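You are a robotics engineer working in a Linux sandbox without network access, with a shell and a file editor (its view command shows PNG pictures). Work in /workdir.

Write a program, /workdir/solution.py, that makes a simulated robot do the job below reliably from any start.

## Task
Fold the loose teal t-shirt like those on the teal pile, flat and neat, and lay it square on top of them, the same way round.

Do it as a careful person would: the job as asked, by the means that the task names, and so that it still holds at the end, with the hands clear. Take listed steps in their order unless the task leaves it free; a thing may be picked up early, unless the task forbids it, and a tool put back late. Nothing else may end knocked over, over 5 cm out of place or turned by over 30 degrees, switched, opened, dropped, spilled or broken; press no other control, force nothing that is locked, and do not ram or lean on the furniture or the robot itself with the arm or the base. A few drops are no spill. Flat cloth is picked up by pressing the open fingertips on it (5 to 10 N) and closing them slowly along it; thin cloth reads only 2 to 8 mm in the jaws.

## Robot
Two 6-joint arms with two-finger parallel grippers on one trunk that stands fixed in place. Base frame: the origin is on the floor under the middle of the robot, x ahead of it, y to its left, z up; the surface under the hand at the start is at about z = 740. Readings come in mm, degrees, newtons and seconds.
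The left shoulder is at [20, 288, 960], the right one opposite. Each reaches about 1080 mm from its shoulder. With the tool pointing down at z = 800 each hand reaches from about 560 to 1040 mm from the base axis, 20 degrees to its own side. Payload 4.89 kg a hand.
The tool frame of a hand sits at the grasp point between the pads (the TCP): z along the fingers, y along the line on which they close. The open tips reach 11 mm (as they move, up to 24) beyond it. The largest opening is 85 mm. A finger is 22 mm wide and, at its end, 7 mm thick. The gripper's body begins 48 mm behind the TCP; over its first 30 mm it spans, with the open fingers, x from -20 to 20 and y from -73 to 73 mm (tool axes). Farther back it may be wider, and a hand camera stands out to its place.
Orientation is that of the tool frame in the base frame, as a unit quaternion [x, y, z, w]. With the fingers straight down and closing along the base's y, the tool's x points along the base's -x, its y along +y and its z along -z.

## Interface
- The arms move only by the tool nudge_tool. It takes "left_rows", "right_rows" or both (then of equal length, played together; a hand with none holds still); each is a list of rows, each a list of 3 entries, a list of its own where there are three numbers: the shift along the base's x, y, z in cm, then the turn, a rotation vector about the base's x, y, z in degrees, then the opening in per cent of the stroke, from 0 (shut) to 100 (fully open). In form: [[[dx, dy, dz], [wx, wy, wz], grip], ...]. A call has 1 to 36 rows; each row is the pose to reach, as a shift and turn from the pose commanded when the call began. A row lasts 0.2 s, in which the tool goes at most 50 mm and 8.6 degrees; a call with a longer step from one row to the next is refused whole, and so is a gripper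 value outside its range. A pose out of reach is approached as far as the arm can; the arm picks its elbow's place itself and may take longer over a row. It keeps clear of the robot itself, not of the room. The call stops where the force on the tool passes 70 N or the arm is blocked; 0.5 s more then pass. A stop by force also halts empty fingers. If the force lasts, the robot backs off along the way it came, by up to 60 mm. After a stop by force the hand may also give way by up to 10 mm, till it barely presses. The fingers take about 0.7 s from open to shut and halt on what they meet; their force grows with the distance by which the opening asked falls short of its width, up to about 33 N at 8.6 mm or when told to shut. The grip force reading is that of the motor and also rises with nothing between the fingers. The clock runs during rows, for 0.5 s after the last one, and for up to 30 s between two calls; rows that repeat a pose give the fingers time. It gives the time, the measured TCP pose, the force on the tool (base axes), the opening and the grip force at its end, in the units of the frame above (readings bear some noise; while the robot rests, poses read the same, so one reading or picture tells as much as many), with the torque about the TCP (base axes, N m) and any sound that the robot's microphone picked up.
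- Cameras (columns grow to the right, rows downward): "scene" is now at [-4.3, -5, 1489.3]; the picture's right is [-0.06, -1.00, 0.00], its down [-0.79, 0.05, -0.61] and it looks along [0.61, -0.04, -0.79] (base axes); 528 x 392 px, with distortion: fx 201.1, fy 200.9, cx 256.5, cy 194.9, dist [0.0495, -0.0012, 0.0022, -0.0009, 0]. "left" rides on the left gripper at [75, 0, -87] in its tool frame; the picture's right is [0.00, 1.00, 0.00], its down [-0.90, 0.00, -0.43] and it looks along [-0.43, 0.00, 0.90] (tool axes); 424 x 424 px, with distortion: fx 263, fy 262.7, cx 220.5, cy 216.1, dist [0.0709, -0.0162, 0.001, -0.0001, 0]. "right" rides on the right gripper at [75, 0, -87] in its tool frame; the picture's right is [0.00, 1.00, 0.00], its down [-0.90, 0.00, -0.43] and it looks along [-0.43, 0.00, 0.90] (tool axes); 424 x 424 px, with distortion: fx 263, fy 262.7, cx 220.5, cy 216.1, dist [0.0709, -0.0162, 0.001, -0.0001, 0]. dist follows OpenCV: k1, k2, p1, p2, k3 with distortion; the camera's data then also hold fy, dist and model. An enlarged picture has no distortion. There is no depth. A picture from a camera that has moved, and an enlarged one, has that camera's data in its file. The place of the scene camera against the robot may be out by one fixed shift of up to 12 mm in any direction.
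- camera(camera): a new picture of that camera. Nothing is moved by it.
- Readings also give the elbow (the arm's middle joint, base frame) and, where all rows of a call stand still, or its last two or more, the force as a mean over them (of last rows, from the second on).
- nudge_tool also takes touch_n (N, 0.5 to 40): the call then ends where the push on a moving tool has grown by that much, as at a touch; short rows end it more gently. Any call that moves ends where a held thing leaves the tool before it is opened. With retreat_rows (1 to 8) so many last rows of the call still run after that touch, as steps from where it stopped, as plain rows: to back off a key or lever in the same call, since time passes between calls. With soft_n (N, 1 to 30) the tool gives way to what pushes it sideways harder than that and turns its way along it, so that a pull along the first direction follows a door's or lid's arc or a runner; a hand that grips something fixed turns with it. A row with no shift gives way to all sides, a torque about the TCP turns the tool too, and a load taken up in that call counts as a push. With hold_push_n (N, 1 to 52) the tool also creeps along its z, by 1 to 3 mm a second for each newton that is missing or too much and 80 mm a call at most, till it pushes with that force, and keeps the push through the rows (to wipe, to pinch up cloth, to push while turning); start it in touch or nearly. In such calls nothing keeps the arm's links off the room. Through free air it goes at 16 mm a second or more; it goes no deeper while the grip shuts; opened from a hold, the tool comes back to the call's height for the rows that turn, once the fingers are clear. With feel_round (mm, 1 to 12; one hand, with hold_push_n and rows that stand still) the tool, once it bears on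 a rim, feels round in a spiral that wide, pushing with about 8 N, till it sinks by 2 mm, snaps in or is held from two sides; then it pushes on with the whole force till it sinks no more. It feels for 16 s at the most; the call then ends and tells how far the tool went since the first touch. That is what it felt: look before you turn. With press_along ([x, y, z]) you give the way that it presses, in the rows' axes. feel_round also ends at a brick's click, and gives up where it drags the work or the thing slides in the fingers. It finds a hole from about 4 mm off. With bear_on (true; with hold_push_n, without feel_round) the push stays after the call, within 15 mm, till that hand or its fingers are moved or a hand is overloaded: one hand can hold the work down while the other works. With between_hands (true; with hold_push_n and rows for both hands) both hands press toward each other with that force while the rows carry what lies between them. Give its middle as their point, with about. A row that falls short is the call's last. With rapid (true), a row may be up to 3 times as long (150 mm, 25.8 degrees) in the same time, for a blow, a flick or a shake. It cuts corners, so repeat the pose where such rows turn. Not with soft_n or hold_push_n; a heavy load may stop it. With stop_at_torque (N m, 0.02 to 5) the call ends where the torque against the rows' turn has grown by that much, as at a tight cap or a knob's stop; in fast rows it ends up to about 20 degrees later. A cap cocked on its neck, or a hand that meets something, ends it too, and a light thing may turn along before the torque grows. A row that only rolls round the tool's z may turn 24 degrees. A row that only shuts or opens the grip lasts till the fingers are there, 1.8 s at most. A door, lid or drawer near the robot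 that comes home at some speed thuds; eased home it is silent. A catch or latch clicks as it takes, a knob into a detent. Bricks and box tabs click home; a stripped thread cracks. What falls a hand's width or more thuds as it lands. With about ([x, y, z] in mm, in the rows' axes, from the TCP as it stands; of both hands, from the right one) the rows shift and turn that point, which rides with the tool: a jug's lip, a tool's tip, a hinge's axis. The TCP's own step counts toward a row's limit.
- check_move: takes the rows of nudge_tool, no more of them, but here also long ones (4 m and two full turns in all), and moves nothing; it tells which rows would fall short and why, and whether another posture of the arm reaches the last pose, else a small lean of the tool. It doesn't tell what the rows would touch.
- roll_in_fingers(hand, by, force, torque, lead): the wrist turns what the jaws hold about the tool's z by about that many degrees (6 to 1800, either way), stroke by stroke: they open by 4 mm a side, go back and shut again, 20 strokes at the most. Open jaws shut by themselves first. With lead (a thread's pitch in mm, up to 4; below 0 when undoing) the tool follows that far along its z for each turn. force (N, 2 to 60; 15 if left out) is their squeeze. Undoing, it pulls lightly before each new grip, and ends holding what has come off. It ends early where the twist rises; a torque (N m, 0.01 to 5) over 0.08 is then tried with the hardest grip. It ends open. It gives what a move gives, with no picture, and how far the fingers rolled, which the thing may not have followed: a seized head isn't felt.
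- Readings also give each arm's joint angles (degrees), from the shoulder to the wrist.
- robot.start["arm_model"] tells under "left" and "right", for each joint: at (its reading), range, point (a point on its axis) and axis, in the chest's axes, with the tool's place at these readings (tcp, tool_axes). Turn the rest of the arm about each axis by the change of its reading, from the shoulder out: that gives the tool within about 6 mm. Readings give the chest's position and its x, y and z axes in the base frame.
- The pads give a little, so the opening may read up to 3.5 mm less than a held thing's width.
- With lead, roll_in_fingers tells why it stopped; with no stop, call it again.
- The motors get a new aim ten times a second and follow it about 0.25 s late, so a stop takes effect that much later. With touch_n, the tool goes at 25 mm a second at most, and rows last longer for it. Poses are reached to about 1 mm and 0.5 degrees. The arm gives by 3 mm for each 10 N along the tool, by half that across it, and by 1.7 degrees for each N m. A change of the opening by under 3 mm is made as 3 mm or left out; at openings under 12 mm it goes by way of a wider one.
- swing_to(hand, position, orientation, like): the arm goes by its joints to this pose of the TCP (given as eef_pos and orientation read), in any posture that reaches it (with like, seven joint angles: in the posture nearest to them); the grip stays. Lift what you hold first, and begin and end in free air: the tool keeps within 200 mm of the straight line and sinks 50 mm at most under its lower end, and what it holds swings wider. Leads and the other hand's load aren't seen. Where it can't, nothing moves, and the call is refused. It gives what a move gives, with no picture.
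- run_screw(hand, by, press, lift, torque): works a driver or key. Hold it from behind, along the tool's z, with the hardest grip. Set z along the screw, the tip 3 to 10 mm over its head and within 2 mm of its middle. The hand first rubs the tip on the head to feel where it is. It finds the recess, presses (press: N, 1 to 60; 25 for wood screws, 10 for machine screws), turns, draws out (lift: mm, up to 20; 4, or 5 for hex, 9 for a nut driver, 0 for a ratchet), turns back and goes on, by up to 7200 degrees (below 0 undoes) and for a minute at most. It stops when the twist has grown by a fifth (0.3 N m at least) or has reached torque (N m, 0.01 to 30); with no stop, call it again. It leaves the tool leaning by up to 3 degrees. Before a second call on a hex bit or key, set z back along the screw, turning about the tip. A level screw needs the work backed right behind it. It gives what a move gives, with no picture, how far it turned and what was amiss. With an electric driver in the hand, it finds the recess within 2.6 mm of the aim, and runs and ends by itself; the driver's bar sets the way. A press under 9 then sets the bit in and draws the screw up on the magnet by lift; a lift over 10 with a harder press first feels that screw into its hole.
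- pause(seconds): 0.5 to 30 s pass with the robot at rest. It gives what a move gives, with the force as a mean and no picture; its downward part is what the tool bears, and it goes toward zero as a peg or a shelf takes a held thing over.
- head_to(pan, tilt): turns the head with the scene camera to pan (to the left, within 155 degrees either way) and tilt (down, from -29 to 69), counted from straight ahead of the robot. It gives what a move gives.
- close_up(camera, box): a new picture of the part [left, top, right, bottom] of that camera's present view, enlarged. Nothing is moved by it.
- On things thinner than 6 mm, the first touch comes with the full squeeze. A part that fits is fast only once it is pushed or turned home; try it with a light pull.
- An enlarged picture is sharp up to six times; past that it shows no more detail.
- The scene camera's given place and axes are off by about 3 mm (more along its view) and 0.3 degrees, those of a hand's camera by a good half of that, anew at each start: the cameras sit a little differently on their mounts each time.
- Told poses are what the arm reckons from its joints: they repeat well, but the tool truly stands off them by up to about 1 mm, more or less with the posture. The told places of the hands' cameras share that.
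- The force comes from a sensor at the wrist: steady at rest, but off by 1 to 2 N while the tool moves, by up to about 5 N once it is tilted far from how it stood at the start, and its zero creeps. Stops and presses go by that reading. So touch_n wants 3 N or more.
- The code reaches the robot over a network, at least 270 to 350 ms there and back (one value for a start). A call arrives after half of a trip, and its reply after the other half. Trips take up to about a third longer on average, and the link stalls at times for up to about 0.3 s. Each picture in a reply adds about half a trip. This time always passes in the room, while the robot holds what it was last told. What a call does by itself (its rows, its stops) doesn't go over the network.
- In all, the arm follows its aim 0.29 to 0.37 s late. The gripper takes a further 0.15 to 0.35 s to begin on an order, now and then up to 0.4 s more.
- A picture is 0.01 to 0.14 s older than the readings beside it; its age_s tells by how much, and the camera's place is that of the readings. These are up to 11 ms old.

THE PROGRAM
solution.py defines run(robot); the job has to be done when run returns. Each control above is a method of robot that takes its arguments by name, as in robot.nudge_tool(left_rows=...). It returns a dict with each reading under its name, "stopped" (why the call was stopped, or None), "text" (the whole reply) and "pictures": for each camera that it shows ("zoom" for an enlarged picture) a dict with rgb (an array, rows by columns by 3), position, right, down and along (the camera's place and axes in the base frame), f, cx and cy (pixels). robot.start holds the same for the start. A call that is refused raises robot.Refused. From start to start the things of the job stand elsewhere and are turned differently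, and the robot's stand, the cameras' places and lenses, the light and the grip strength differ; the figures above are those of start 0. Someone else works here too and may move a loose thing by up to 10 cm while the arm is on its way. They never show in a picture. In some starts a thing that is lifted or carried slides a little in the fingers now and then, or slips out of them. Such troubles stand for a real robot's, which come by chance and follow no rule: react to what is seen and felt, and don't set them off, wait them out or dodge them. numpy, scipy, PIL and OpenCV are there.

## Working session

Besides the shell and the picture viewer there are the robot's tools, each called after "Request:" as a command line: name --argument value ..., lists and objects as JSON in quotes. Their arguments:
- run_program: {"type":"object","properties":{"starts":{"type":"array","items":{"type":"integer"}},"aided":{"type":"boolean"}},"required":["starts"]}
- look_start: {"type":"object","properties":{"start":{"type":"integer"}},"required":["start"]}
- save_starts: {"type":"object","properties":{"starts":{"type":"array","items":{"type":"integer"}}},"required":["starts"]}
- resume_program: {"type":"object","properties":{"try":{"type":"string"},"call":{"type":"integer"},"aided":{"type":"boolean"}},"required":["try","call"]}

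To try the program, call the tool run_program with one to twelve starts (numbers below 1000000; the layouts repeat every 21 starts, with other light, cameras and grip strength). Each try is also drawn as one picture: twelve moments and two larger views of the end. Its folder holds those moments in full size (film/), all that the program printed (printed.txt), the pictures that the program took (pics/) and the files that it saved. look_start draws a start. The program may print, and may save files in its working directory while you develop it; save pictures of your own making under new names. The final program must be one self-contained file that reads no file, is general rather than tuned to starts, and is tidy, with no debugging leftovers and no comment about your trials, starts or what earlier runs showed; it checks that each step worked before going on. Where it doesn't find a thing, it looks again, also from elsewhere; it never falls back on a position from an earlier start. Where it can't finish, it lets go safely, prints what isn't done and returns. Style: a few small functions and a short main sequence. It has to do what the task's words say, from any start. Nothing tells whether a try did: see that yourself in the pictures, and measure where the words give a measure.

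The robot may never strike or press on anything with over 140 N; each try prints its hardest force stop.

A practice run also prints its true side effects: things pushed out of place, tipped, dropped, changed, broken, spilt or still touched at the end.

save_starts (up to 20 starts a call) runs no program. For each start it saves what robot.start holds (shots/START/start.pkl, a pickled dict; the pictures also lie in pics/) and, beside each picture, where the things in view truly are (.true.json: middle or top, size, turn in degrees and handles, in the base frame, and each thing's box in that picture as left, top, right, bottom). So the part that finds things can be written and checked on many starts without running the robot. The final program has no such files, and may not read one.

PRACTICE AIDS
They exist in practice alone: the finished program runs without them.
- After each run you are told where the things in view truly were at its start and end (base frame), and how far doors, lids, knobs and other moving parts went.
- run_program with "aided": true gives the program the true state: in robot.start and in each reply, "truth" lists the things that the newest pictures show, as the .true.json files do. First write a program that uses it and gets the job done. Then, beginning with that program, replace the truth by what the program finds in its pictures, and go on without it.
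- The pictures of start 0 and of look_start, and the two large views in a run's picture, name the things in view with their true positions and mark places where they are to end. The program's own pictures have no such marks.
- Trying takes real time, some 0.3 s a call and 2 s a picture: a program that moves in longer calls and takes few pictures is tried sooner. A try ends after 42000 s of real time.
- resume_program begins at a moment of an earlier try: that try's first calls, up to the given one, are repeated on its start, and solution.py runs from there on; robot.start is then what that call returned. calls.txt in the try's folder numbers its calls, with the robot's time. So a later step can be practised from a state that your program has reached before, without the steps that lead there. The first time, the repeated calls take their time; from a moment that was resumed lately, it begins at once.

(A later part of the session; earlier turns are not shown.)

```bash
cd /workdir; ls dev; wc dev/core.py; cat solution.py; cat dev/variants.py; cat dev/devrun.py; cat dev/edit.py
```

```text
__pycache__
core.py
core_v10.py
core_v5.py
core_v6.py
core_v8.py
core_v9.py
crop.py
devrun.py
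edit.py
exp1.py
geo.py
lib.py
m.sh
meas.py
mock.py
mont.py
own.py
pick.py
segv.py
skew.py
t1.py
t2.py
t3.py
t4.py
t5.py
t6.py
t7.py
topv.py
variants.py
 1125  7120 55625 dev/core.py
import sys
sys.path.insert(0, "/workdir/dev")
import core, devrun, variants


def run(robot):
    spy = devrun.hook(robot)
    spy.cap = 215
    variants.use(devrun.start_no())
    devrun.guarded(spy, core.run)
import core
P=[(-150,-95),(-150,0),(-150,95)]
V={0:("E",400,12,85,16,6,0,P),2:("E",405,12,85,16,0,0,False),3:("E",400,0,95,16,6,12,False),9:("E",400,12,78,20,6,0,False),
   13:("E",395,12,85,20,12,0,P),15:("E",400,20,95,16,6,0,False),
   5:("A",392,12,92,32,6,0,False),11:("A",392,12,92,37,4,0,False),
   4:("B",380,0,92,32,6,0,False),7:("B",380,0,92,37,4,0,False),
   19:("C",356,0,85,16,6,0,False),12:("C",356,0,95,16,6,0,False)}
def use(n):
    core.MODE,core.LINE,core.BIAS,core.HOLD,core.DEPTH,core.TOE,core.DEEPER,core.PAT=V[n%21]
    core.CARRY_Z=core.PILE_Z+(369 if core.MODE in "EC" else 342)
"""dev hooks around core"""
import os, time, pickle, traceback, numpy as np, cv2
import core
np.set_printoptions(precision=1, suppress=True, linewidth=200, legacy='1.25')
class Spy:
    def __init__(s,robot):
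        s._r=robot; s.cap=9999; s.start=robot.start; s.Refused=robot.Refused; s.n=0; s.truth=robot.start.get('truth'); s.clock=robot.start.get('clock',0); s.t0=time.time()
    def __getattr__(s,name):
        f=getattr(s._r,name)
        def call(**k):
            if s.clock>s.cap: raise SystemError('time cap')
            r=f(**k); s.n+=1
            if 'truth' in r: s.truth=r['truth']
            s.clock=r.get('clock',s.clock)
            return r
        return call
def draw(plan,marks=(),outline=None):
    im=sum(cv2.remap(np.float32(s.picture['rgb']),*core.project(s.picture,plan.points),1)*(w==plan.weights.max(0))[...,None] for s,w in zip(plan.sights,plan.weights))
    im=np.uint8(np.clip(im*1.25,0,255)); im[~plan.cloth&~plan.bare]//=2
    im=cv2.resize(im,None,fx=2,fy=2); px=lambda p:np.int32(np.round((np.asarray(p)-plan.corner)[...,::-1]/core.CELL*2+.5))
    for p in px(plan.edge())[::2]: im[p[1],p[0]]=(0,255,0)
    if outline is not None: cv2.polylines(im,[px(outline)],True,(255,0,0),1)
    for m,c in zip(marks,[(255,255,0),(255,0,255),(255,255,255),(0,255,255)]*3): cv2.circle(im,tuple(px(m)),3,c,-1)
    return im[::-1,::-1,::-1]
def fmt(x):
    if isinstance(x,core.Frame): return f'Frame({np.round(x.origin)},{x.angle:.1f})'
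    if isinstance(x,(float,np.floating)): return f'{x:.2f}'
    return str(x)
def hook(robot,out='.',quiet=False):
    spy=Spy(robot); log=open(f'{out}/log.txt','w'); 
    def say(*a): print(f'[{spy.n} {spy.clock:.0f}s {time.time()-spy.t0:.0f}]',*a,file=log,flush=True)
    def trace(*what,rig=None,reply=None,plan=None,marks=(),outline=None,truth=False,shoot=(),keep=None):
        if reply is not None:
            extra=[l for l in reply['text'].split('\n') if not l.startswith(('clock','left_','right_','chest','head','left joints','right joints'))]
            say('  .',*[f"{h[0]}{np.round(rig.poses[h][:6]).astype(int).tolist()} w{rig.width(h)} F{reply[h+'_force']}" for h in core.SIDE],*(['!!']+extra if extra else [])); return
        for c in shoot: rig.picture(c)
        say(*map(fmt,what))
        if plan is not None: cv2.imwrite(f"{out}/v{spy.n:03d}_{what[0].replace(' ','_')}.png",draw(plan,marks,outline))
        if truth and spy.truth:
            for t in spy.truth:
                if 'loose' in t['name']: say('    T',{k:(np.array(v).astype(int).tolist() if isinstance(v,list) else v) for k,v in t.items() if k not in('name','box')})
        if keep: pickle.dump(keep,open(f'{out}/{what[0]}.pkl','wb'))
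    core.trace=trace
    if not hasattr(core.Rig,'_pic'): core.Rig._pic=core.Rig.picture
    def picture(self,camera):
        s=core.Rig._pic(self,camera)
        if not quiet: pickle.dump((s.picture,dict(self.poses),self.table,spy.truth),open(f'{out}/s{spy.n:03d}_{camera}.pkl','wb'))
        return s
    core.Rig.picture=picture
    spy.say=say
    return spy
def start_no():
    import re
    return int(re.findall(r'start(\d+)',os.getcwd())[-1])
def guarded(spy,f):
    try: f(spy); spy.say('END ok')
    except Exception as e:
        spy.say('END',traceback.format_exc()); print('FAILED',repr(e))
import re
class Src:
    def __init__(s,p='/workdir/dev/core.py'): s.p=p; s.s=open(p).read()
    def func(s,name,new):
        m=re.search(r'^def %s\(.*?(?=^(def |class |# ---|[A-Z_]+ = )|\Z)'%name,s.s,re.S|re.M)
        s.s=s.s[:m.start()]+(new.strip('\n')+'\n\n\n' if new.strip() else '')+s.s[m.end():]
    def method(s,name,new):
        m=re.search(r'^    def %s\(.*?\n(?=\n    def |\n    @|\n\n\S)'%name,s.s,re.S|re.M)
        s.s=s.s[:m.start()]+new.strip('\n')+'\n'+s.s[m.end():]
    def sub(s,a,b,n=1):
        assert s.s.count(a)==n,(s.s.count(a),a); s.s=s.s.replace(a,b)
    def save(s): open(s.p,'w').write(s.s.rstrip('\n')+'\n')
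```

```bash
cd /workdir; sed -n 1,520p dev/core.py
```

```text
"""Unfold the loose t-shirt, fold it like those on the pile and lay it on top of them.

Lengths are in mm and angles in degrees, in the robot's base frame. A hand's pose is the
vector [x, y, z, lean toward x, lean toward y, yaw, opening].
"""
from collections import namedtuple
from contextlib import suppress
from itertools import product

import cv2
import numpy as np
from scipy import ndimage
from scipy.spatial import cKDTree
from scipy.spatial.transform import Rotation

SIDE = {"left": 1, "right": -1}
OTHER = {"left": "right", "right": "left"}
DOWN = Rotation.from_quat([0, 1, 0, 0])
STROKE = 85.0
GRIP_DEPTH = 18.0
EMPTY = 0.7
TABLE_Z = 740.0
PILE_Z = TABLE_Z + 37
CELL = 2.5

# The shirt's pattern: (along, across), along counted from the collar toward the hem.
LENGTH, HALF_BODY = 700.0, 232.0
CUFF = np.array([190.0, 365.0])
HALF_OUTLINE = np.array([[30, 0], [26, 45], [12, 77], [26, 91], [69, 210], CUFF, [309, 283], [289, 240], [LENGTH, HALF_BODY]])
OUTLINE = np.vstack([HALF_OUTLINE, HALF_OUTLINE[:0:-1] * [1, -1]])
FOLD, CROSS_FOLD = 125.0, 391.0
FOLDED_LENGTH = 364.0
PILE_SIZE = np.array([372.0, 286.0])
SHOULDER_HOLD = np.array([53.0, FOLD])
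CORNER_HOLD = np.array([LENGTH - 16, HALF_BODY - 25])

Table = namedtuple("Table", "near far right left")


class Trouble(Exception):
    """A step did not work."""


class Slip(Trouble):
    """The cloth left a hand."""


def trace(*what, **data):
    pass


# ---------------------------------------------------------------- plane geometry

def unit(angle):
    return np.array([np.cos(np.radians(angle)), np.sin(np.radians(angle))])


def bearing(vector):
    return np.degrees(np.arctan2(vector[1], vector[0]))


def wrap(angle, period=360):
    return (angle + period / 2) % period - period / 2


def box(start, end, width):
    return np.array([[start, -width / 2], [end, -width / 2], [end, width / 2], [start, width / 2]])


class Frame(namedtuple("Frame", "origin angle")):
    """A place and direction on the table."""

    @property
    def axes(self):
        return np.array([unit(self.angle), unit(self.angle + 90)])

    def world(self, points):
        return np.asarray(points) @ self.axes + self.origin

    def local(self, points):
        return (np.asarray(points) - self.origin) @ self.axes.T


# ---------------------------------------------------------------- arm model

def pose(xy, z, lean=(0, 0), yaw=0, opening=0):
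    return np.array([xy[0], xy[1], z, lean[0], lean[1], yaw, opening], float)


def rotation(poses):
    zero = np.zeros_like(poses[..., 0])
    lean = Rotation.from_rotvec(np.stack([poses[..., 4], -poses[..., 3], zero], -1), degrees=True)
    return lean * Rotation.from_rotvec(np.stack([zero, zero, poses[..., 5]], -1), degrees=True) * DOWN


def shoulder(hand):
    return np.array([60.0, 420.0 * SIDE[hand], 960.0])


def arm_shape(hand, poses):
    """For each pose: whether the joints reach it, and spheres (middles, radii) that cover the arm."""
    side, base, up = SIDE[hand], shoulder(hand), np.array([0, 0, 1.0])
    tcp, gap = poses[:, :3], poses[:, 6:] / 2
    tx, ty, tz = np.moveaxis(rotation(poses).as_matrix(), -1, 0)
    wrist = tcp - 242 * tz
    out = wrist - base
    radius = np.hypot(out[:, 0], out[:, 1])
    heading = np.arctan2(out[:, 1], out[:, 0]) + side * np.arcsin(131 / np.maximum(radius, 131))
    ahead = np.stack([np.cos(heading), np.sin(heading), 0 * heading], -1)
    inward = side * np.cross(ahead, up)
    link = side * np.cross(inward, tz)
    bend = np.linalg.norm(link, axis=1)
    link /= np.maximum(bend, 1e-6)[:, None]
    forward, rise = ((out - 100 * link) * ahead).sum(1), (out - 100 * link)[:, 2]
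    span = np.hypot(forward, rise)
    pitch = np.arctan2(forward, rise) - np.arccos(np.clip((span ** 2 + 425 ** 2 - 392 ** 2) / (850 * span), -1, 1))
    elbow = base + 425 * (np.sin(pitch)[:, None] * ahead + np.cos(pitch)[:, None] * up)
    roll = np.degrees(np.arctan2(-(ty * link).sum(1), -(tx * link).sum(1)))
    unwound = abs(roll - poses[:, 5] + np.degrees(heading)) < 120
    reached = (radius > 190) & (span > 170) & (span < 800) & (bend > 0.35) & (abs(roll) < 168) & unwound
    knuckle = wrist - 100 * link
    parts = [(base - 100 * up + 0 * tcp, base + 10 * up, 70, 3), (base + 60 * inward, base + 165 * inward, 74, 3),
             (base + 138 * inward, elbow + 138 * inward, 58, 11), (elbow, elbow + 165 * inward, 74, 4),
             (elbow, knuckle - 127 * inward, 48, 11), (knuckle - 145 * inward, knuckle, 50, 5),
             (knuckle - 25 * link, wrist, 50, 4), (wrist - 28 * tz, tcp - 90 * tz, 47, 6),
             (tcp - 97 * tz + 45 * tx, tcp - 100 * tz + 81 * tx, 24, 2)]
    for finger in (ty, -ty):
        parts += [(tcp - 70 * tz + (40 + 0.35 * gap) * finger, tcp - 38 * tz + (16 + gap) * finger, 21, 3),
                  (tcp - 20 * tz + (6 + gap) * finger, tcp + (8 - gap / 4) * tz + (4 + gap) * finger, 14, 3)]
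    middles = [a + (b - a) * t for a, b, _, count in parts for t in np.linspace(0, 1, count)]
    return reached, np.stack(middles, 1), np.array([r for _, _, r, count in parts for _ in range(count)], float)


def least_gap(middles, radii, others, other_radii):
    square = (middles ** 2).sum(-1)[:, :, None] + (others ** 2).sum(-1)[:, None] - 2 * middles @ others.transpose(0, 2, 1)
    return (np.sqrt(np.maximum(square, 0)) - radii[:, None] - other_radii).min((1, 2))


def allowed(hand, poses, table):
    """Which poses the arm reaches while clear of the table and of what stands around it."""
    reached, middles, radii = arm_shape(hand, poses)
    x, y, z = np.moveaxis(middles, -1, 0)
    over_table = (x + radii > table.near) & (radii > 22) & (radii < 60)
    hits = over_table & (z - radii < TABLE_Z + 18)
    hits |= over_table & (y + radii > table.left + 110) & (z - radii < np.where(x > table.near + 380, 1060, 810))
    hits |= (y - radii < table.right + 12) | (x + radii > table.far - 15)
    hits |= (np.hypot(x + 30, y) < radii + 110) | ((x - radii < 205) & (z - radii < 790))
    return reached & ~hits.any(1) & (least_gap(middles[:, :12], radii[:12], middles[:, 32:], radii[32:]) > 35)


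def arm_gap(hand, poses, other_pose):
    """For each pose, the free distance to the other arm."""
    return least_gap(*arm_shape(hand, poses)[1:], *arm_shape(OTHER[hand], other_pose[None])[1:])


LEANS = np.array([tilt * unit(way) for tilt in range(6, 98, 6) for way in range(0, 360, 20)])


def leaned(hand, wanted, table, other_pose=None, beyond=0):
    """The pose with the least extra lean that brings the TCP, or a point beyond it, to the place; or None."""
    for extra in (np.zeros((1, 2)), LEANS[:72], LEANS[72:]):
        poses = np.tile(wanted, (len(extra), 1))
        poses[:, 3:5] += extra
        poses[:, :3] -= rotation(poses).apply([0, 0, beyond])
        poses = poses[allowed(hand, poses, table)]
        if len(poses) and other_pose is not None:
            poses = poses[arm_gap(hand, poses, other_pose) > 25]
        if len(poses):
            return poses[0]
    return None


def grip_point(hand_pose):
    return hand_pose[:3] + rotation(hand_pose).apply([0, 0, GRIP_DEPTH])


def steps_between(start, goal, speed):
    """Rows of poses that lead both hands in a straight line from their start to their goal."""
    count = int(np.ceil(max(max(np.linalg.norm((goal[h] - start[h])[:3]) / (0.2 * speed), np.linalg.norm((goal[h] - start[h])[3:6]) / 8,
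                                np.degrees((rotation(goal[h]) * rotation(start[h]).inv()).magnitude()) / 7.5, 1) for h in SIDE)))
    return [{h: start[h] + (goal[h] - start[h]) * i / count for h in SIDE} for i in range(1, count + 1)]


def tip_reach(opening):
    """How far the fingertips stand beyond the TCP."""
    return 24 - 57 * (1 - np.sqrt(1 - (max(opening / 2 - 5, 0) / 57) ** 2))


# ---------------------------------------------------------------- robot

class Rig:
    """The robot, moved by absolute poses."""

    def __init__(self, robot):
        self.robot = robot
        self.readings = dict(robot.start)
        self.table = None
        self.holding = set()
        self.poses = {hand: pose((0, 0), 0, opening=self.width(hand)) for hand in SIDE}
        self.note(robot.start)

    def width(self, hand):
        return self.readings[hand + "_gripper_width"]

    def note(self, reply):
        self.readings.update(reply)
        for hand, old in self.poses.items():
            turn = Rotation.from_quat(self.readings[hand + "_orientation"])
            along = turn.apply([0, 0, 1])
            lean = np.degrees(np.arccos(np.clip(-along[2], -1, 1))) * unit(bearing(along))
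            place = self.readings[hand + "_eef_pos"]
            new = pose(place, place[2], lean, old[5], old[6])
            new[5] -= (rotation(new).inv() * turn).as_rotvec(degrees=True)[2]
            self.poses[hand] = new

    def shifted(self, hand, by=(0, 0, 0), opening=None):
        new = self.poses[hand].copy()
        new[:3] += by
        new[6] = new[6] if opening is None else opening
        return new

    def plan(self, legs, speed):
        """Rows of poses along straight legs, leaning the tools where the arms need it."""
        rows, now = [], dict(self.poses)
        for leg in legs:
            start, goal = dict(now), {**now, **leg}
            for hand in leg:
                goal[hand] = self.fitted(hand, goal[hand])
            pieces = int(max(np.linalg.norm((goal[h] - start[h])[:3]) for h in leg) // 130) + 1
            for piece in range(1, pieces + 1):
                stop = {h: start[h] + (goal[h] - start[h]) * piece / pieces for h in SIDE}
                for hand in leg:
                    stop[hand] = self.fitted(hand, stop[hand], stop[OTHER[hand]])
                rows += steps_between(now, stop, speed)
                now = stop
        return rows

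    def fitted(self, hand, wanted, other_pose=None, beyond=0):
        found = leaned(hand, wanted, self.table, other_pose, beyond)
        if found is None and other_pose is not None:
            found = leaned(hand, wanted, self.table, None, beyond)
        if found is None:
            raise Trouble(f"the {hand} hand cannot reach {wanted[:3].round()}")
        return found

    def send(self, rows, hands, **options):
        """Send up to 36 rows of absolute poses to the arms; gives why they were stopped, if they were."""
        for hand in hands:
            now, path = self.poses[hand], np.array([row[hand] for row in rows])
            turns = (rotation(path) * rotation(now).inv()).as_rotvec(degrees=True)
            options[hand + "_rows"] = [[((p[:3] - now[:3]) / 10).tolist(), turn.tolist(), float(np.clip(100 * p[6] / STROKE, 0, 100))]
                                       for p, turn in zip(path, turns)]
        reply = self.robot.nudge_tool(**options)
        self.poses.update({hand: rows[-1][hand] for hand in hands})
        self.note(reply)
        trace("play", rig=self, reply=reply)
        stopped = reply["stopped"] or ""
        slipped = "left the tool" in stopped
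        lost = {hand for hand in self.holding if self.width(hand) < (1.4 if slipped and hand + " hand" in stopped else EMPTY)}
        self.holding -= lost
        if lost:
            raise Slip(f"the cloth slipped from the {' and '.join(sorted(lost))} hand")
        return "" if slipped else stopped

    def play(self, rows, hands):
        """Go through any number of rows, passing over a few that fall short on the way."""
        skips = 0
        while rows:
            batch, rows = rows[:36], rows[36:]
            stopped = self.send(batch, hands)
            errors = [max(np.linalg.norm((self.poses[h] - row[h])[:6]) for h in hands) for row in batch]
            if errors[-1] > 15:
                rows, skips = batch[np.argmin(errors) + 1:] + rows, skips + 1
                if stopped or not rows or skips > 6:
                    raise Trouble(f"a move was cut short ({stopped or 'out of reach'})")
                rows = steps_between(self.poses, rows[0], 235) + rows[1:]

    def move(self, *legs, speed=235, rest=0):
        """Go through legs, each a dict of goal poses by hand, and then rest for some rows."""
        rows = self.plan(legs, speed)
        self.play(rows + rows[-1:] * rest, [h for h in SIDE if any(h in leg for leg in legs)])

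    def feel(self, leg, force):
        """Go slowly along a short leg till the push or pull has grown by a force."""
        self.send(self.plan([leg], 25)[:36], list(leg), touch_n=force)

    def shut(self, hands, press=None, least=1.0):
        """Close the fingers on cloth, pressing them on the table meanwhile if asked."""
        shares = (1, 0) if press else (0,)
        rows = [{h: self.shifted(h, opening=self.poses[h][6] * share) for h in hands} for share in shares]
        self.send(rows, hands, **({"hold_push_n": press, "press_along": [0, 0, -1]} if press else {}))
        self.holding |= {hand for hand in hands if self.width(hand) >= least}
        return self.holding >= set(hands)

    def picture(self, camera):
        picture = self.robot.camera(camera=camera)["pictures"][camera]
        return Sight(picture, self.poses)


# ---------------------------------------------------------------- seeing

def project(picture, points):
    """Pixel columns and rows of points; far outside the picture for those behind the camera."""
    axes = np.array([picture["right"], picture["down"], picture["along"]], np.float32)
    x, y, depth = np.moveaxis((np.float32(points) - np.float32(picture["position"])) @ axes.T, -1, 0)
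    x, y = x / np.maximum(depth, 1), y / np.maximum(depth, 1)
    k1, k2, p1, p2, _ = (float(k) for k in picture.get("dist", np.zeros(5)))
    r2 = np.minimum(x * x + y * y, 4)
    scale = 1 + k1 * r2 + k2 * r2 * r2
    column = picture["f"] * (x * scale + 2 * p1 * x * y + p2 * (r2 + 2 * x * x)) + picture["cx"]
    row = picture.get("fy", picture["f"]) * (y * scale + p1 * (r2 + 2 * y * y) + 2 * p2 * x * y) + picture["cy"]
    return np.float32(np.where(depth > 1, column, -99)), np.float32(row)


def robot_mask(picture, poses):
    """The pixels that the arms may cover."""
    height, width = picture["rgb"].shape[:2]
    columns, rows = np.meshgrid(np.arange(1.5, width, 4), np.arange(1.5, height, 4))
    x, y = (columns - picture["cx"]) / picture["f"], (rows - picture["cy"]) / picture["f"]
    k1, k2 = picture.get("dist", np.zeros(5))[:2]
    scale = 1
    for _ in range(3):
        r2 = (x * x + y * y) / scale ** 2
        scale = 1 + k1 * r2 + k2 * r2 * r2
    rays = np.stack([x, y, scale], -1) @ np.array([picture["right"], picture["down"], picture["along"]])
    rays = np.float32(rays / np.linalg.norm(rays, axis=-1, keepdims=True))
    covered = np.zeros(x.shape, bool)
    for hand in SIDE:
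        _, middles, radii = arm_shape(hand, poses[hand][None])
        offsets = middles[0] - picture["position"]
        square = (offsets ** 2).sum(1) - radii ** 2
        outside = square > 500
        covered |= (rays @ np.float32(offsets[outside].T) > np.sqrt(square[outside])).any(-1)
    return cv2.resize(np.uint8(covered) * 255, (width, height)) > 40


class Sight:
    """A picture sorted into teal cloth (1), other things (-1) and what the arms hide (0)."""

    def __init__(self, picture, poses):
        self.picture = picture
        red, green, blue = cv2.split(np.log(cv2.GaussianBlur(np.float32(picture["rgb"]), (0, 0), 0.8) + 3))
        free = ~robot_mask(picture, poses)
        teal = (green - red - 0.8 * abs(blue - green - 0.03) > 0.2) & free
        teal = cv2.morphologyEx(np.uint8(teal), cv2.MORPH_OPEN, np.ones((3, 3), np.uint8))
        cloth = ndimage.binary_fill_holes(cv2.morphologyEx(teal, cv2.MORPH_CLOSE, np.ones((5, 5), np.uint8)))
        self.cloth = np.float32(np.where(cloth, 1, -1) * free)
        self.warmth = np.float32(np.where(free, red - blue, np.nan))
        self.orange = np.float32(cloth & free) * np.minimum(red - green, (red - blue) / 1.8)
        self.cream = np.float32(cloth & free & (abs(red - green) < 0.2) & (green > np.median(green[teal > 0]) + 0.45)
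                                if teal.any() else teal)

    def at(self, layer, points):
        """The layer's values at a grid of points."""
        return cv2.remap(getattr(self, layer), *project(self.picture, points), cv2.INTER_LINEAR)


def grid(xs, ys, z):
    return np.stack(np.broadcast_arrays(np.float32(xs)[:, None], np.float32(ys)[None], np.float32(z)), -1)


def find_table(sight):
    """The rectangle along whose sides the wood's warm colour changes most."""
    xs, ys = np.arange(100, 1400, 5), np.arange(-1300, 900, 5)
    points = grid(xs, ys, TABLE_Z)
    warmth = np.where(sight.at("cloth", points) < -0.99, sight.at("warmth", points), np.nan)
    along_x = np.nan_to_num(np.clip(np.roll(warmth, 2, 0) - np.roll(warmth, -2, 0), -0.5, 0.5))
    along_y = np.nan_to_num(np.clip(np.roll(warmth, 2, 1) - np.roll(warmth, -2, 1), -0.5, 0.5))
    far, near, sides = along_x.cumsum(1), abs(ndimage.uniform_filter1d(along_x, 9, 1)).cumsum(1), along_y.cumsum(0)
    best = (0, None)
    for depth in range(140, 149, 2):
        ends = near[:-depth] + far[depth:]
        side = sides[depth:] - sides[:-depth]
        for width in range(238, 250, 2):
            score = ends[:, width:] - ends[:, :-width] + side[:, width:] - side[:, :-width] - 0.6 * width
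            i, j = np.unravel_index(score.argmax(), score.shape)
            if best[1] is None or score[i, j] > best[0]:
                best = (score[i, j], Table(xs[i], xs[i + depth], ys[j], ys[j + width]))
    trace("table", best)
    return best[1]


class Plan:
    """What some pictures show on a level plane over the table."""

    def __init__(self, sights, table, z, agree=False):
        self.corner = np.array([table.near - 100.0, table.right - 20.0])
        self.points = grid(np.arange(self.corner[0], table.far + 60, CELL),
                           np.arange(self.corner[1], table.left + 130, CELL), z)
        self.sights = sights
        votes = np.array([sight.at("cloth", self.points) for sight in sights])
        nearness = np.array([((self.points - np.float32(s.picture["position"])) ** 2).sum(-1) / 1e5 for s in sights]) ** -4
        self.weights = abs(votes) * nearness + 1e-12
        self.weights /= self.weights.sum(0)
        vote = (votes * self.weights).sum(0)
        self.bare = (votes < -0.3).any(0) if agree else vote < -0.05
        self.cloth = (vote > 0.05) & ~self.bare

    def spots(self, layer, least=0.5):
        """Where a colour of the print shows."""
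        return sum(s.at(layer, self.points) * w for s, w in zip(self.sights, self.weights)) > least

    def places(self, mask):
        return np.argwhere(mask) * CELL + self.corner

    def inside(self, polygon, margin=0):
        cells = np.int32(np.round((np.asarray(polygon) - self.corner)[:, ::-1] / CELL))
        mask = cv2.fillPoly(np.zeros(self.cloth.shape, np.uint8), [cells], 1)
        if margin:
            cv2.polylines(mask, [cells], True, int(margin > 0), int(2 * abs(margin) / CELL))
        return mask > 0

    def leave_out(self, polygon, margin):
        """Forget the cloth within a polygon, and all but the largest piece outside it."""
        labels, count = ndimage.label(self.cloth & ~self.inside(polygon, margin))
        sizes = np.bincount(labels.ravel(), minlength=2)[1:]
        if sizes.max() * CELL ** 2 < 2500:
            raise Trouble("the loose shirt is not in sight")
        self.cloth = labels == sizes.argmax() + 1
        return self

    def rim(self):
        """Where the cloth is seen to end."""
        return self.cloth & ~ndimage.binary_erosion(self.cloth) & ndimage.binary_dilation(self.bare, iterations=2)

    def edge(self):
        return self.places(self.rim())

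    def fit(self, outline, frame, scales=(60, 40, 25, 15, 10, 8), edge=None):
        """Move a frame till the outline, given in that frame, lies on the cloth's edge."""
        samples, normals = [], []
        for a, b in zip(outline, np.roll(outline, -1, 0)):
            count = int(np.linalg.norm(b - a) // 3) + 1
            samples += list(np.linspace(a, b, count, endpoint=False))
            normals += [unit(bearing(b - a) + 90)] * count
        samples, normals, edge = np.array(samples), np.array(normals), self.edge() if edge is None else edge
        tree, middle = cKDTree(samples), samples.mean(0)
        for scale in np.repeat(scales, 3):
            seen = frame.local(edge)
            distance, nearest = tree.query(seen)
            normal, arm = normals[nearest], seen - middle
            slopes = np.c_[normal, (arm[:, 0] * normal[:, 1] - arm[:, 1] * normal[:, 0]) / 200]
            weighted = slopes.T / (1 + (distance / scale) ** 2) ** 2
            step = np.linalg.solve(weighted @ slopes + np.eye(3), weighted @ ((seen - samples[nearest]) * normal).sum(1))
            frame = Frame(frame.world(middle + step[:2]), frame.angle + np.degrees(step[2] / 200))
            frame = Frame(frame.world(-middle), frame.angle)
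        return frame

    def misfit(self, polygon, margin):
        """The areas (cm2) of cloth well outside a polygon and of bare ground well inside it."""
        return np.array([(self.cloth & ~self.inside(polygon, margin)).sum(),
                         (self.bare & self.inside(polygon, -margin)).sum()]) * CELL ** 2 / 100


HALF_FOLDED = np.array([[153, 0], [155, 45], [168, 72], [152, 90], [146, 138], [-179, 138]])
FOLDED = np.vstack([HALF_FOLDED, HALF_FOLDED[:0:-1] * [1, -1]])


def find_prints(plan):
    """For each print that shows whole, the frame of a folded shirt that bears it."""
    labels, count = ndimage.label(ndimage.binary_closing(plan.spots("orange", 0.27), iterations=3))
    cream, found = plan.places(plan.spots("cream")), []
    for label in np.flatnonzero(np.bincount(labels.ravel())[1:] * CELL ** 2 > 3500) + 1:
        field = plan.places(ndimage.binary_fill_holes(labels == label))
        middle = field.mean(0)
        up = np.linalg.eigh(np.cov(field.T))[1][:, 0]
        around = cream[np.linalg.norm(cream - middle, axis=1) < 140] - middle
        up = up if (around @ up).sum() < 0 else -up
        found.append(Frame(middle + 18 * up, bearing(up)))
    return found


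def find_pile(plan, near=None):
    """The pile's frame (at its middle, pointing to the collar), or None."""
    best = (0.5, None)
    for guess in find_prints(plan):
        if near is None or np.linalg.norm(guess.origin - near) < 160:
            frame = plan.fit(FOLDED, guess, (20, 12, 8, 5))
            band = plan.inside(frame.world(FOLDED), 14) & ~plan.inside(frame.world(FOLDED), -14)
            share = (band & plan.rim()).sum() * CELL / (2 * PILE_SIZE.sum())
            trace("pile", guess, frame, share)
            if share > best[0]:
                best = (share, guess)
    return best[1]


def corner_near(plan, point, inset):
    """Where to pinch the cloth's corner at a point, and the bearing from the corner into the cloth."""
    cloth = plan.places(plan.cloth)
    inward = bearing(cloth[np.linalg.norm(cloth - point, axis=1) < 50].mean(0) - point)
    return point + inset * unit(inward), inward


def find_tip(plan):
    """The point of a heap that sticks out most on the side facing the robot."""
    depth = ndimage.distance_transform_edt(plan.cloth) * CELL
    beyond = ndimage.distance_transform_edt(depth < min(32, depth.max() * 0.9)) * CELL
    places = plan.places(plan.cloth)
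    score = beyond[plan.cloth] - 0.4 * places[:, 0]
    best = (score > score.max() - 8) & (np.linalg.norm(places - places[score.argmax()], axis=1) < 40)
    return places[best].mean(0)


def find_lowest(sights, top):
    """Where to take the lowest corner of the cloth that hangs from a point."""
    offsets, heights = np.arange(-150, 151, 5), np.arange(PILE_Z + 20, top[2] - 250, 5)
    points = np.array([grid(top[0] + offsets, top[1] + offsets, z) for z in heights])
    votes = np.array([sight.at("cloth", points.reshape(len(heights), -1, 3)) for sight in sights])
    solid = ((votes > 0.3).sum(0) >= 2) & (votes > -0.3).all(0)
    labels, count = ndimage.label(solid.reshape(points.shape[:3]), np.ones((3, 3, 3)))
    if not count:
        raise Trouble("the hanging shirt is not in sight")
    cloth = points[labels == np.bincount(labels.ravel())[1:].argmax() + 1]
    lowest = cloth[cloth[:, 2] < cloth[:, 2].min() + 6].mean(0)
    around = cloth[np.linalg.norm(cloth - lowest, axis=1) < 25].mean(0)
    return np.array([*(lowest[:2] + around[:2]) / 2, lowest[2] + 20], float)


def upright_view(sight, layer, poses):
    """A layer on the upright plane through both hands: 5 mm a cell, downward and from the left hand to the right."""
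```

```bash
cd /workdir; sed -n 520,830p dev/core.py
```

```text
    """A layer on the upright plane through both hands: 5 mm a cell, downward and from the left hand to the right."""
    left, right = poses["left"][:3], poses["right"][:3]
    line = np.linspace(left, right, int(np.linalg.norm(right - left) / 5))
    drop = np.arange(0, min(left[2], right[2]) - TABLE_Z, 5)
    return sight.at(layer, line - drop[:, None, None] * [0, 0, 1])


# ---------------------------------------------------------------- basic acts

def viewpoint(hand, target, z=1200):
    """A pose from which the hand's camera looks down at a place on the table."""
    base = shoulder(hand)[:2]
    out = np.asarray(target) - [50, 0] - base
    xy = base + unit(bearing(out)) * np.clip(np.linalg.norm(out), 360, 690 + 0.5 * (1200 - z))
    lean = np.degrees(np.arctan((target - xy + [75, 0]) / (z + 87 - TABLE_Z))) - [12, 0]
    return pose(xy, z, lean, 0, STROKE)


def look(rig, targets, z=1200, first=()):
    """Pictures from the given hands, each brought over its target."""
    rig.move(*first, {hand: viewpoint(hand, target, z) for hand, target in targets.items()})
    return [rig.picture(hand) for hand in targets]


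def pinch_poses(table, hand, xy, yaw, opening, surface=TABLE_Z + 3, slack=30, tilt=0, flips=(0, 180), toe=(0, 0)):
    """Poses with both fingertips on a place, closing across the yaw and leaning along it; the nearest to the wish first.

    The toe is a small lean toward the cloth, which keeps the outer finger on the table beside a thick edge.
    """
    tilts, turns, flips = (v.ravel() for v in np.meshgrid(range(-48, 49, 6), range(-slack, slack + 1, 10), flips))
    heading = bearing(xy - shoulder(hand)[:2])
    yaws = heading + wrap(yaw + turns + flips - heading)
    ways, closing, reach = unit(yaws).T, unit(yaws + 90).T, tip_reach(opening)
    leans = ways * tilts[:, None] + closing * (closing @ toe)[:, None]
    cosines, sines = unit(tilts)
    poses = np.c_[xy - reach * np.sin(np.radians(leans)), surface + reach * cosines + 11 * abs(sines),
                  leans, yaws, np.full(len(yaws), opening)]
    poses = poses[np.argsort(abs(tilts - tilt) + 0.6 * abs(turns) + 0.05 * abs(yaws))]
    return poses[allowed(hand, poses, table) & allowed(hand, poses + [0, 0, 70, 0, 0, 0, 0], table)]


def plan_pinch(rig, places, **wishes):
    """A pinching pose for each hand's place, with the arms clear of each other; a wish may be given by hand."""
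    choices = {hand: rig.poses[hand][None] for hand in SIDE}
    for hand, place in places.items():
        own = {name: wish[hand] if isinstance(wish, dict) else wish for name, wish in wishes.items()}
        choices[hand] = pinch_poses(rig.table, hand, place, **own)
    first, second = sorted(SIDE, key=lambda hand: len(choices[hand]))
    for chosen in choices[first][:40]:
        clear = choices[second][arm_gap(second, choices[second], chosen) > 25]
        if len(clear):
            return {hand: chosen if hand == first else clear[0] for hand in places}
    raise Trouble("the shirt cannot be reached where it is to be pinched")


def raised(poses, by, opening=None):
    return {hand: np.r_[p[:2], p[2] + by, p[3:6], p[6] if opening is None else opening] for hand, p in poses.items()}


def pinch(rig, poses, above=60, press=7, least=1.0):
    """Press the open fingertips on the cloth and close them; tell whether all the hands caught enough."""
    rig.move(raised(poses, above), raised(poses, 14), raised(poses, 1))
    if rig.shut(list(poses), press, least):
        return True
    rig.holding -= set(poses)
    rig.move(raised(poses, 4), rest=3)
    rig.move(raised(poses, 60))
    return False


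def let_go(rig, hands, opening=28):
    """Open the hands; gives the leg that takes them back and up."""
    rig.holding -= set(hands)
    rig.move({hand: rig.shifted(hand, opening=opening) for hand in hands})
    return {hand: rig.shifted(hand, rotation(rig.poses[hand]).apply([0, 0, -50]) + [0, 0, 25]) for hand in hands}


# ---------------------------------------------------------------- opening the shirt out

def free_middle(table, pile):
    """The y nearest to the robot's middle about which the shirt's length finds room beside the pile."""
    return max(pile.world(FOLDED)[:, 1].max() + 14 + LENGTH / 2, min(0, table.left - LENGTH / 2))


def front_line(table):
    """The x up to which the shirt is laid toward the robot."""
    return max(table.near + 22, 340)


def survey(rig):
    """Look the table over with both hands; gives the pictures and the pile's frame."""
    table = rig.table
    for shift in (0, -110, 110):
        x = (table.near + table.far) / 2 + shift
        sights = look(rig, {"left": (x, table.left - 380), "right": (x, table.right + 340 + shift / 2)}, 1230)
        pile = find_pile(Plan(sights, table, PILE_Z))
        if pile:
            return sights, pile
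    raise Trouble("the pile is not in sight")


def take_tip(rig, hand, sights, pile):
    """Pinch the part of the loose shirt that sticks out most."""
    plan = Plan(sights, rig.table, TABLE_Z + 15, agree=True).leave_out(pile.world(FOLDED), 20)
    tip = find_tip(plan)
    aside = {OTHER[hand]: pose((430, 400 * SIDE[OTHER[hand]]), 1150, opening=STROKE)}
    for attempt in range(4):
        rig.move({**aside, hand: viewpoint(hand, tip + [30, 0], 1000)})
        plan = Plan([rig.picture(hand)], rig.table, TABLE_Z + 8).leave_out(pile.world(FOLDED), 20)
        expected, tip = tip, find_tip(plan)
        trace("tip", expected, tip, plan=plan, marks=[expected, tip])
        if np.linalg.norm(tip - expected) < 90:
            place, inward = corner_near(plan, tip, 5 + 6 * attempt)
            if pinch(rig, plan_pinch(rig, {hand: place}, yaw=inward, opening=50), above=130):
                return
    raise Trouble("the loose shirt could not be picked up")


def hanging_pose(rig, hand):
    """As high as the hand gets over a part of the table that both hands reach."""
    xy = np.array([np.clip(rig.table.near + 200, 600, 680), min(0, rig.table.left - 150)])
    out = xy - shoulder(hand)[:2]
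    z = 1060 + np.sqrt(790 ** 2 - (np.sqrt(out @ out - 131 ** 2) - 242) ** 2)
    heading = bearing(out) + 10 * SIDE[hand]
    return pose(xy, z, 90 * unit(heading), heading)


def take_lowest(rig, holder):
    """Let the shirt hang from one hand and take its lowest corner with the other."""
    hand, top = OTHER[holder], hanging_pose(rig, holder)
    side = SIDE[hand]
    heading = bearing(top[:2] - shoulder(hand)[:2]) - 12 * side

    def facing(point, distance, around=0):
        turned = heading - side * around / 2
        return pose(point[:2] - distance * unit(heading - side * around), point[2], 75 * unit(turned), turned, STROKE)

    corner = top[:3] + [*20 * unit(top[5]), -760]
    lift = {holder: rig.shifted(holder, (0, 0, max(0, 1000 - rig.poses[holder][2])))}
    for attempt in range(4):
        rig.move(*([] if attempt else [lift]), {holder: top, hand: facing(corner, 230, 42)}, rest=8)
        sights = [rig.picture("scene"), rig.picture(hand)]
        corner = find_lowest(sights, top)
        rig.move({hand: facing(corner, 130)})
        rough, corner = corner, find_lowest(sights + [rig.picture(hand)], top)
        trace("lowest", rough, corner, truth=True)
        rig.move({hand: facing(corner, 80)}, {hand: facing(corner, -2 - 12 * (attempt % 2))}, speed=160)
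        if rig.shut([hand]):
            trace("took", shoot=[hand], rig=rig, truth=True)
            return
        rig.move({hand: facing(corner, 0)}, {hand: facing(corner, 150)})
        top[5] += 35 * SIDE[holder]
    raise Trouble("the lowest corner of the shirt could not be taken")


def spread_poses(x, middle, span, z, tilt=30):
    return {hand: pose((x, middle + side * span / 2), z, tilt * unit(-50 * side), -50 * side) for hand, side in SIDE.items()}


def hem_hand_of(rig):
    """The hand at the hem, if the shirt hangs open between a hem corner and the opposite cuff."""
    cloth = upright_view(rig.picture("scene"), "cloth", rig.poses) > 0
    labels, count = ndimage.label(cloth)
    if not count:
        return None
    cloth = labels == np.bincount(labels.ravel())[1:].argmax() + 1
    depths = 5 * (cloth * np.arange(len(cloth))[:, None]).max(0)
    near_left, near_right = depths[14:30].mean(), depths[-30:-14].mean()
    trace("diagonal", depths[::8], cloth.sum() / 4, near_left, near_right, truth=True)
    if np.array_split(depths, 3)[1].mean() < 285 or abs(near_left - near_right) < 50:
        return None
    return "left" if near_left < near_right else "right"


def hands_apart(rig):
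    return np.linalg.norm((rig.poses["left"] - rig.poses["right"])[:3])


def stretch_out(rig, middle):
    """Bring both hands level over the far part of the table and draw the cloth between them taut."""
    span = hands_apart(rig) + 10
    rig.move(spread_poses(front_line(rig.table) + 490, min(middle / 2, rig.table.left - span / 2), span, 1330))
    rig.feel({hand: rig.shifted(hand, (0, 45 * side, 0)) for hand, side in SIDE.items()}, 3.5)


def hand_over(rig, holder):
    """Leave the shirt hanging from the other hand."""
    span, top = hands_apart(rig), hanging_pose(rig, OTHER[holder])
    level = spread_poses(top[0], top[1], 0.8 * span, 1370, 60)
    under = level[holder].copy()
    under[:3] = top[:3] + np.array([0, 0.42 * SIDE[holder], -0.72]) * span
    rig.move(level, {OTHER[holder]: top, holder: under})
    let_go(rig, [holder], STROKE)


def hold_diagonally(rig, holder, middle):
    """Pass the shirt from hand to hand till they hold a hem corner and the opposite cuff; gives the hand at the hem."""
    for attempt in range(3):
        if attempt:
            hand_over(rig, holder)
            holder = OTHER[holder]
        take_lowest(rig, holder)
        trace("span", hands_apart(rig))
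        if hands_apart(rig) > 630:
            stretch_out(rig, middle)
            hem_hand = hem_hand_of(rig)
            if hem_hand:
                return hem_hand
    raise Trouble("the shirt did not open out")


def take_shoulder(rig, hem_hand, pile):
    """Lay the hanging sleeve on the table and move the hand at the cuff over to its shoulder; gives the places held."""
    hand, side = OTHER[hem_hand], SIDE[hem_hand]
    x, y = rig.poses[hem_hand][:2]
    laid = spread_poses(front_line(rig.table) + 10, (y + rig.poses[hand][1]) / 2, hands_apart(rig) - 30, 845, 0)
    rig.move(raised(rig.poses, -85), laid)
    cuff = np.array([x - 30, y - 200 * side])
    first = [let_go(rig, [hand], STROKE)]
    for attempt in range(3):
        sights = look(rig, {hand: cuff - [90, 170 * side]}, 1100, first)
        plan = Plan(sights, rig.table, TABLE_Z + 4).leave_out(pile.world(FOLDED), 15)
        edge = plan.edge()
        edge = edge[edge[:, 0] > cuff[0] - 230]
        if len(edge) < 100:
            break
        cuff, first = edge[(edge @ unit(33 * side)).argmax()], []
        frame = Frame(Frame(cuff, 133 * side).world(-CUFF * [1, -side]), 133 * side)
        frame = plan.fit(OUTLINE, frame, edge=edge)
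        place = frame.world((SHOULDER_HOLD + [4 * attempt, 0]) * [1, -side])
        trace("cuff", cuff - [x, y], frame, plan=plan, marks=[cuff, place], outline=frame.world(OUTLINE), truth=True)
        if pinch(rig, plan_pinch(rig, {hand: place}, yaw=frame.angle, opening=40, slack=50)):
            return {hand: SHOULDER_HOLD, hem_hand: CORNER_HOLD}
    raise Trouble("the shoulder could not be taken")


# ---------------------------------------------------------------- folding

def lay_out(rig, holds, middle):
    """Lift the shirt by a shoulder and the hem and lay it toward the robot, the held side folded on top; gives its frame."""
    hem_hand = max(holds, key=lambda hand: holds[hand][0])
    side, front, drop = SIDE[hem_hand], front_line(rig.table), CUFF[1] + FOLD
    yaws = {hand: 90 * np.sign(rig.poses[hand][5] or 1) for hand in SIDE}

    def hands_at(out, height, lean=0, flap=(0, 1)):
        return {hand: pose((front + out + flap[0] * (across - FOLD), middle + side * (along - LENGTH / 2) + 7 * SIDE[hand]),
                           TABLE_Z + height + flap[1] * (across - FOLD), (lean, 0), yaws[hand])
                for hand, (along, across) in holds.items()}

    rig.move({hand: rig.shifted(hand, (0, -8 * SIDE[hand], 1020 - rig.poses[hand][2])) for hand in SIDE},
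             hands_at(330, drop + 55), hands_at(min(drop + 40, min(1020, rig.table.far - 50) - front), drop + 50), rest=3)
    trace("hanging", hands_apart(rig), shoot=["scene"], rig=rig, truth=True)
    rig.move(raised(rig.poses, -25), hands_at(20, 45, 25), hands_at(0, 34, 25, (0.85, 0)), speed=200)
    frame = Frame(np.array([front + FOLD, middle - side * LENGTH / 2]), 90 * side)
    trace("laid", frame, rig=rig, truth=True)
    return frame


def look_at_shirt(rig, frame, pile):
    """Let the shirt go and look at both its ends."""
    ends = sorted((frame.world([along, 0]) + [25, 0] for along in (140, LENGTH - 140)), key=lambda p: -p[1])
    sights = look(rig, dict(zip(SIDE, ends)), first=[let_go(rig, SIDE)])
    return Plan(sights, rig.table, TABLE_Z + 5).leave_out(pile.world(FOLDED), 12)


def pinch_places(rig, places, least=1.0, **wishes):
    """Pinch a place with each hand, pressing harder if they catch too little."""
    poses = plan_pinch(rig, places, **wishes)
    if not any(pinch(rig, poses, press=press, least=enough) for press, enough in ((7, least), (10, 1.0), (10, 1.0))):
        raise Trouble("a pinch caught no cloth")


def ends_of_line(plan, frame, across):
    """Where the cloth begins and ends along a line of a frame."""
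    along, aside = frame.local(plan.places(plan.cloth)).T
    along = along[abs(aside - across) < 6]
    if not len(along):
        raise Trouble("the shirt does not lie as expected")
    return np.array([along.min(), along.max()])


def sides_at(plan, frame, along):
    """Where the cloth begins and ends across a frame."""
    return ends_of_line(plan, Frame(frame.origin, frame.angle + 90), -along)


def by_side(frame, points):
    """Two points of the shirt's frame, each given to the hand on its side."""
    return dict(zip(SIDE, sorted(np.array(points), key=lambda p: -frame.world(p)[1])))


def take_fold_line(rig, plan, frame, sign):
    """Pinch both ends of one side's fold line; gives the places held."""
    start, end = ends_of_line(plan, frame, sign * FOLD)
    points = by_side(frame, [(start + 15, sign * FOLD), (end - 14, sign * FOLD)])
    pinch_places(rig, {hand: frame.world(p) for hand, p in points.items()}, yaw=frame.angle, opening=40)
    return {hand: p * [1, sign] for hand, p in points.items()}


def turn_over(rig, line, short, height, skew=0, drag=0):
    """Carry the pinched cloth over a fold line, whose frame points to the hands; on a slip, lay it back and tell so.

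    With a drag, the whole shirt is first pulled that far toward the hands.
    """
    starts, pulled, middles, ends = dict(rig.poses), {}, {}, {}
    mirror, pull = np.array([[-1, 0], [skew, 1]]), pose(drag * unit(line.angle), 0)
    landings = {hand: line.world(line.local(grip_point(start)[:2]) @ mirror + [short + drag, 0]) for hand, start in starts.items()}
    for hand in sorted(SIDE, key=lambda h: -np.linalg.norm(landings[h] - shoulder(h)[:2])):
        start = starts[hand]
        wanted = pose(landings[hand], TABLE_Z + height, 30 * unit(line.angle), start[5])
        ends[hand] = rig.fitted(hand, wanted, ends.get(OTHER[hand]), GRIP_DEPTH)
```

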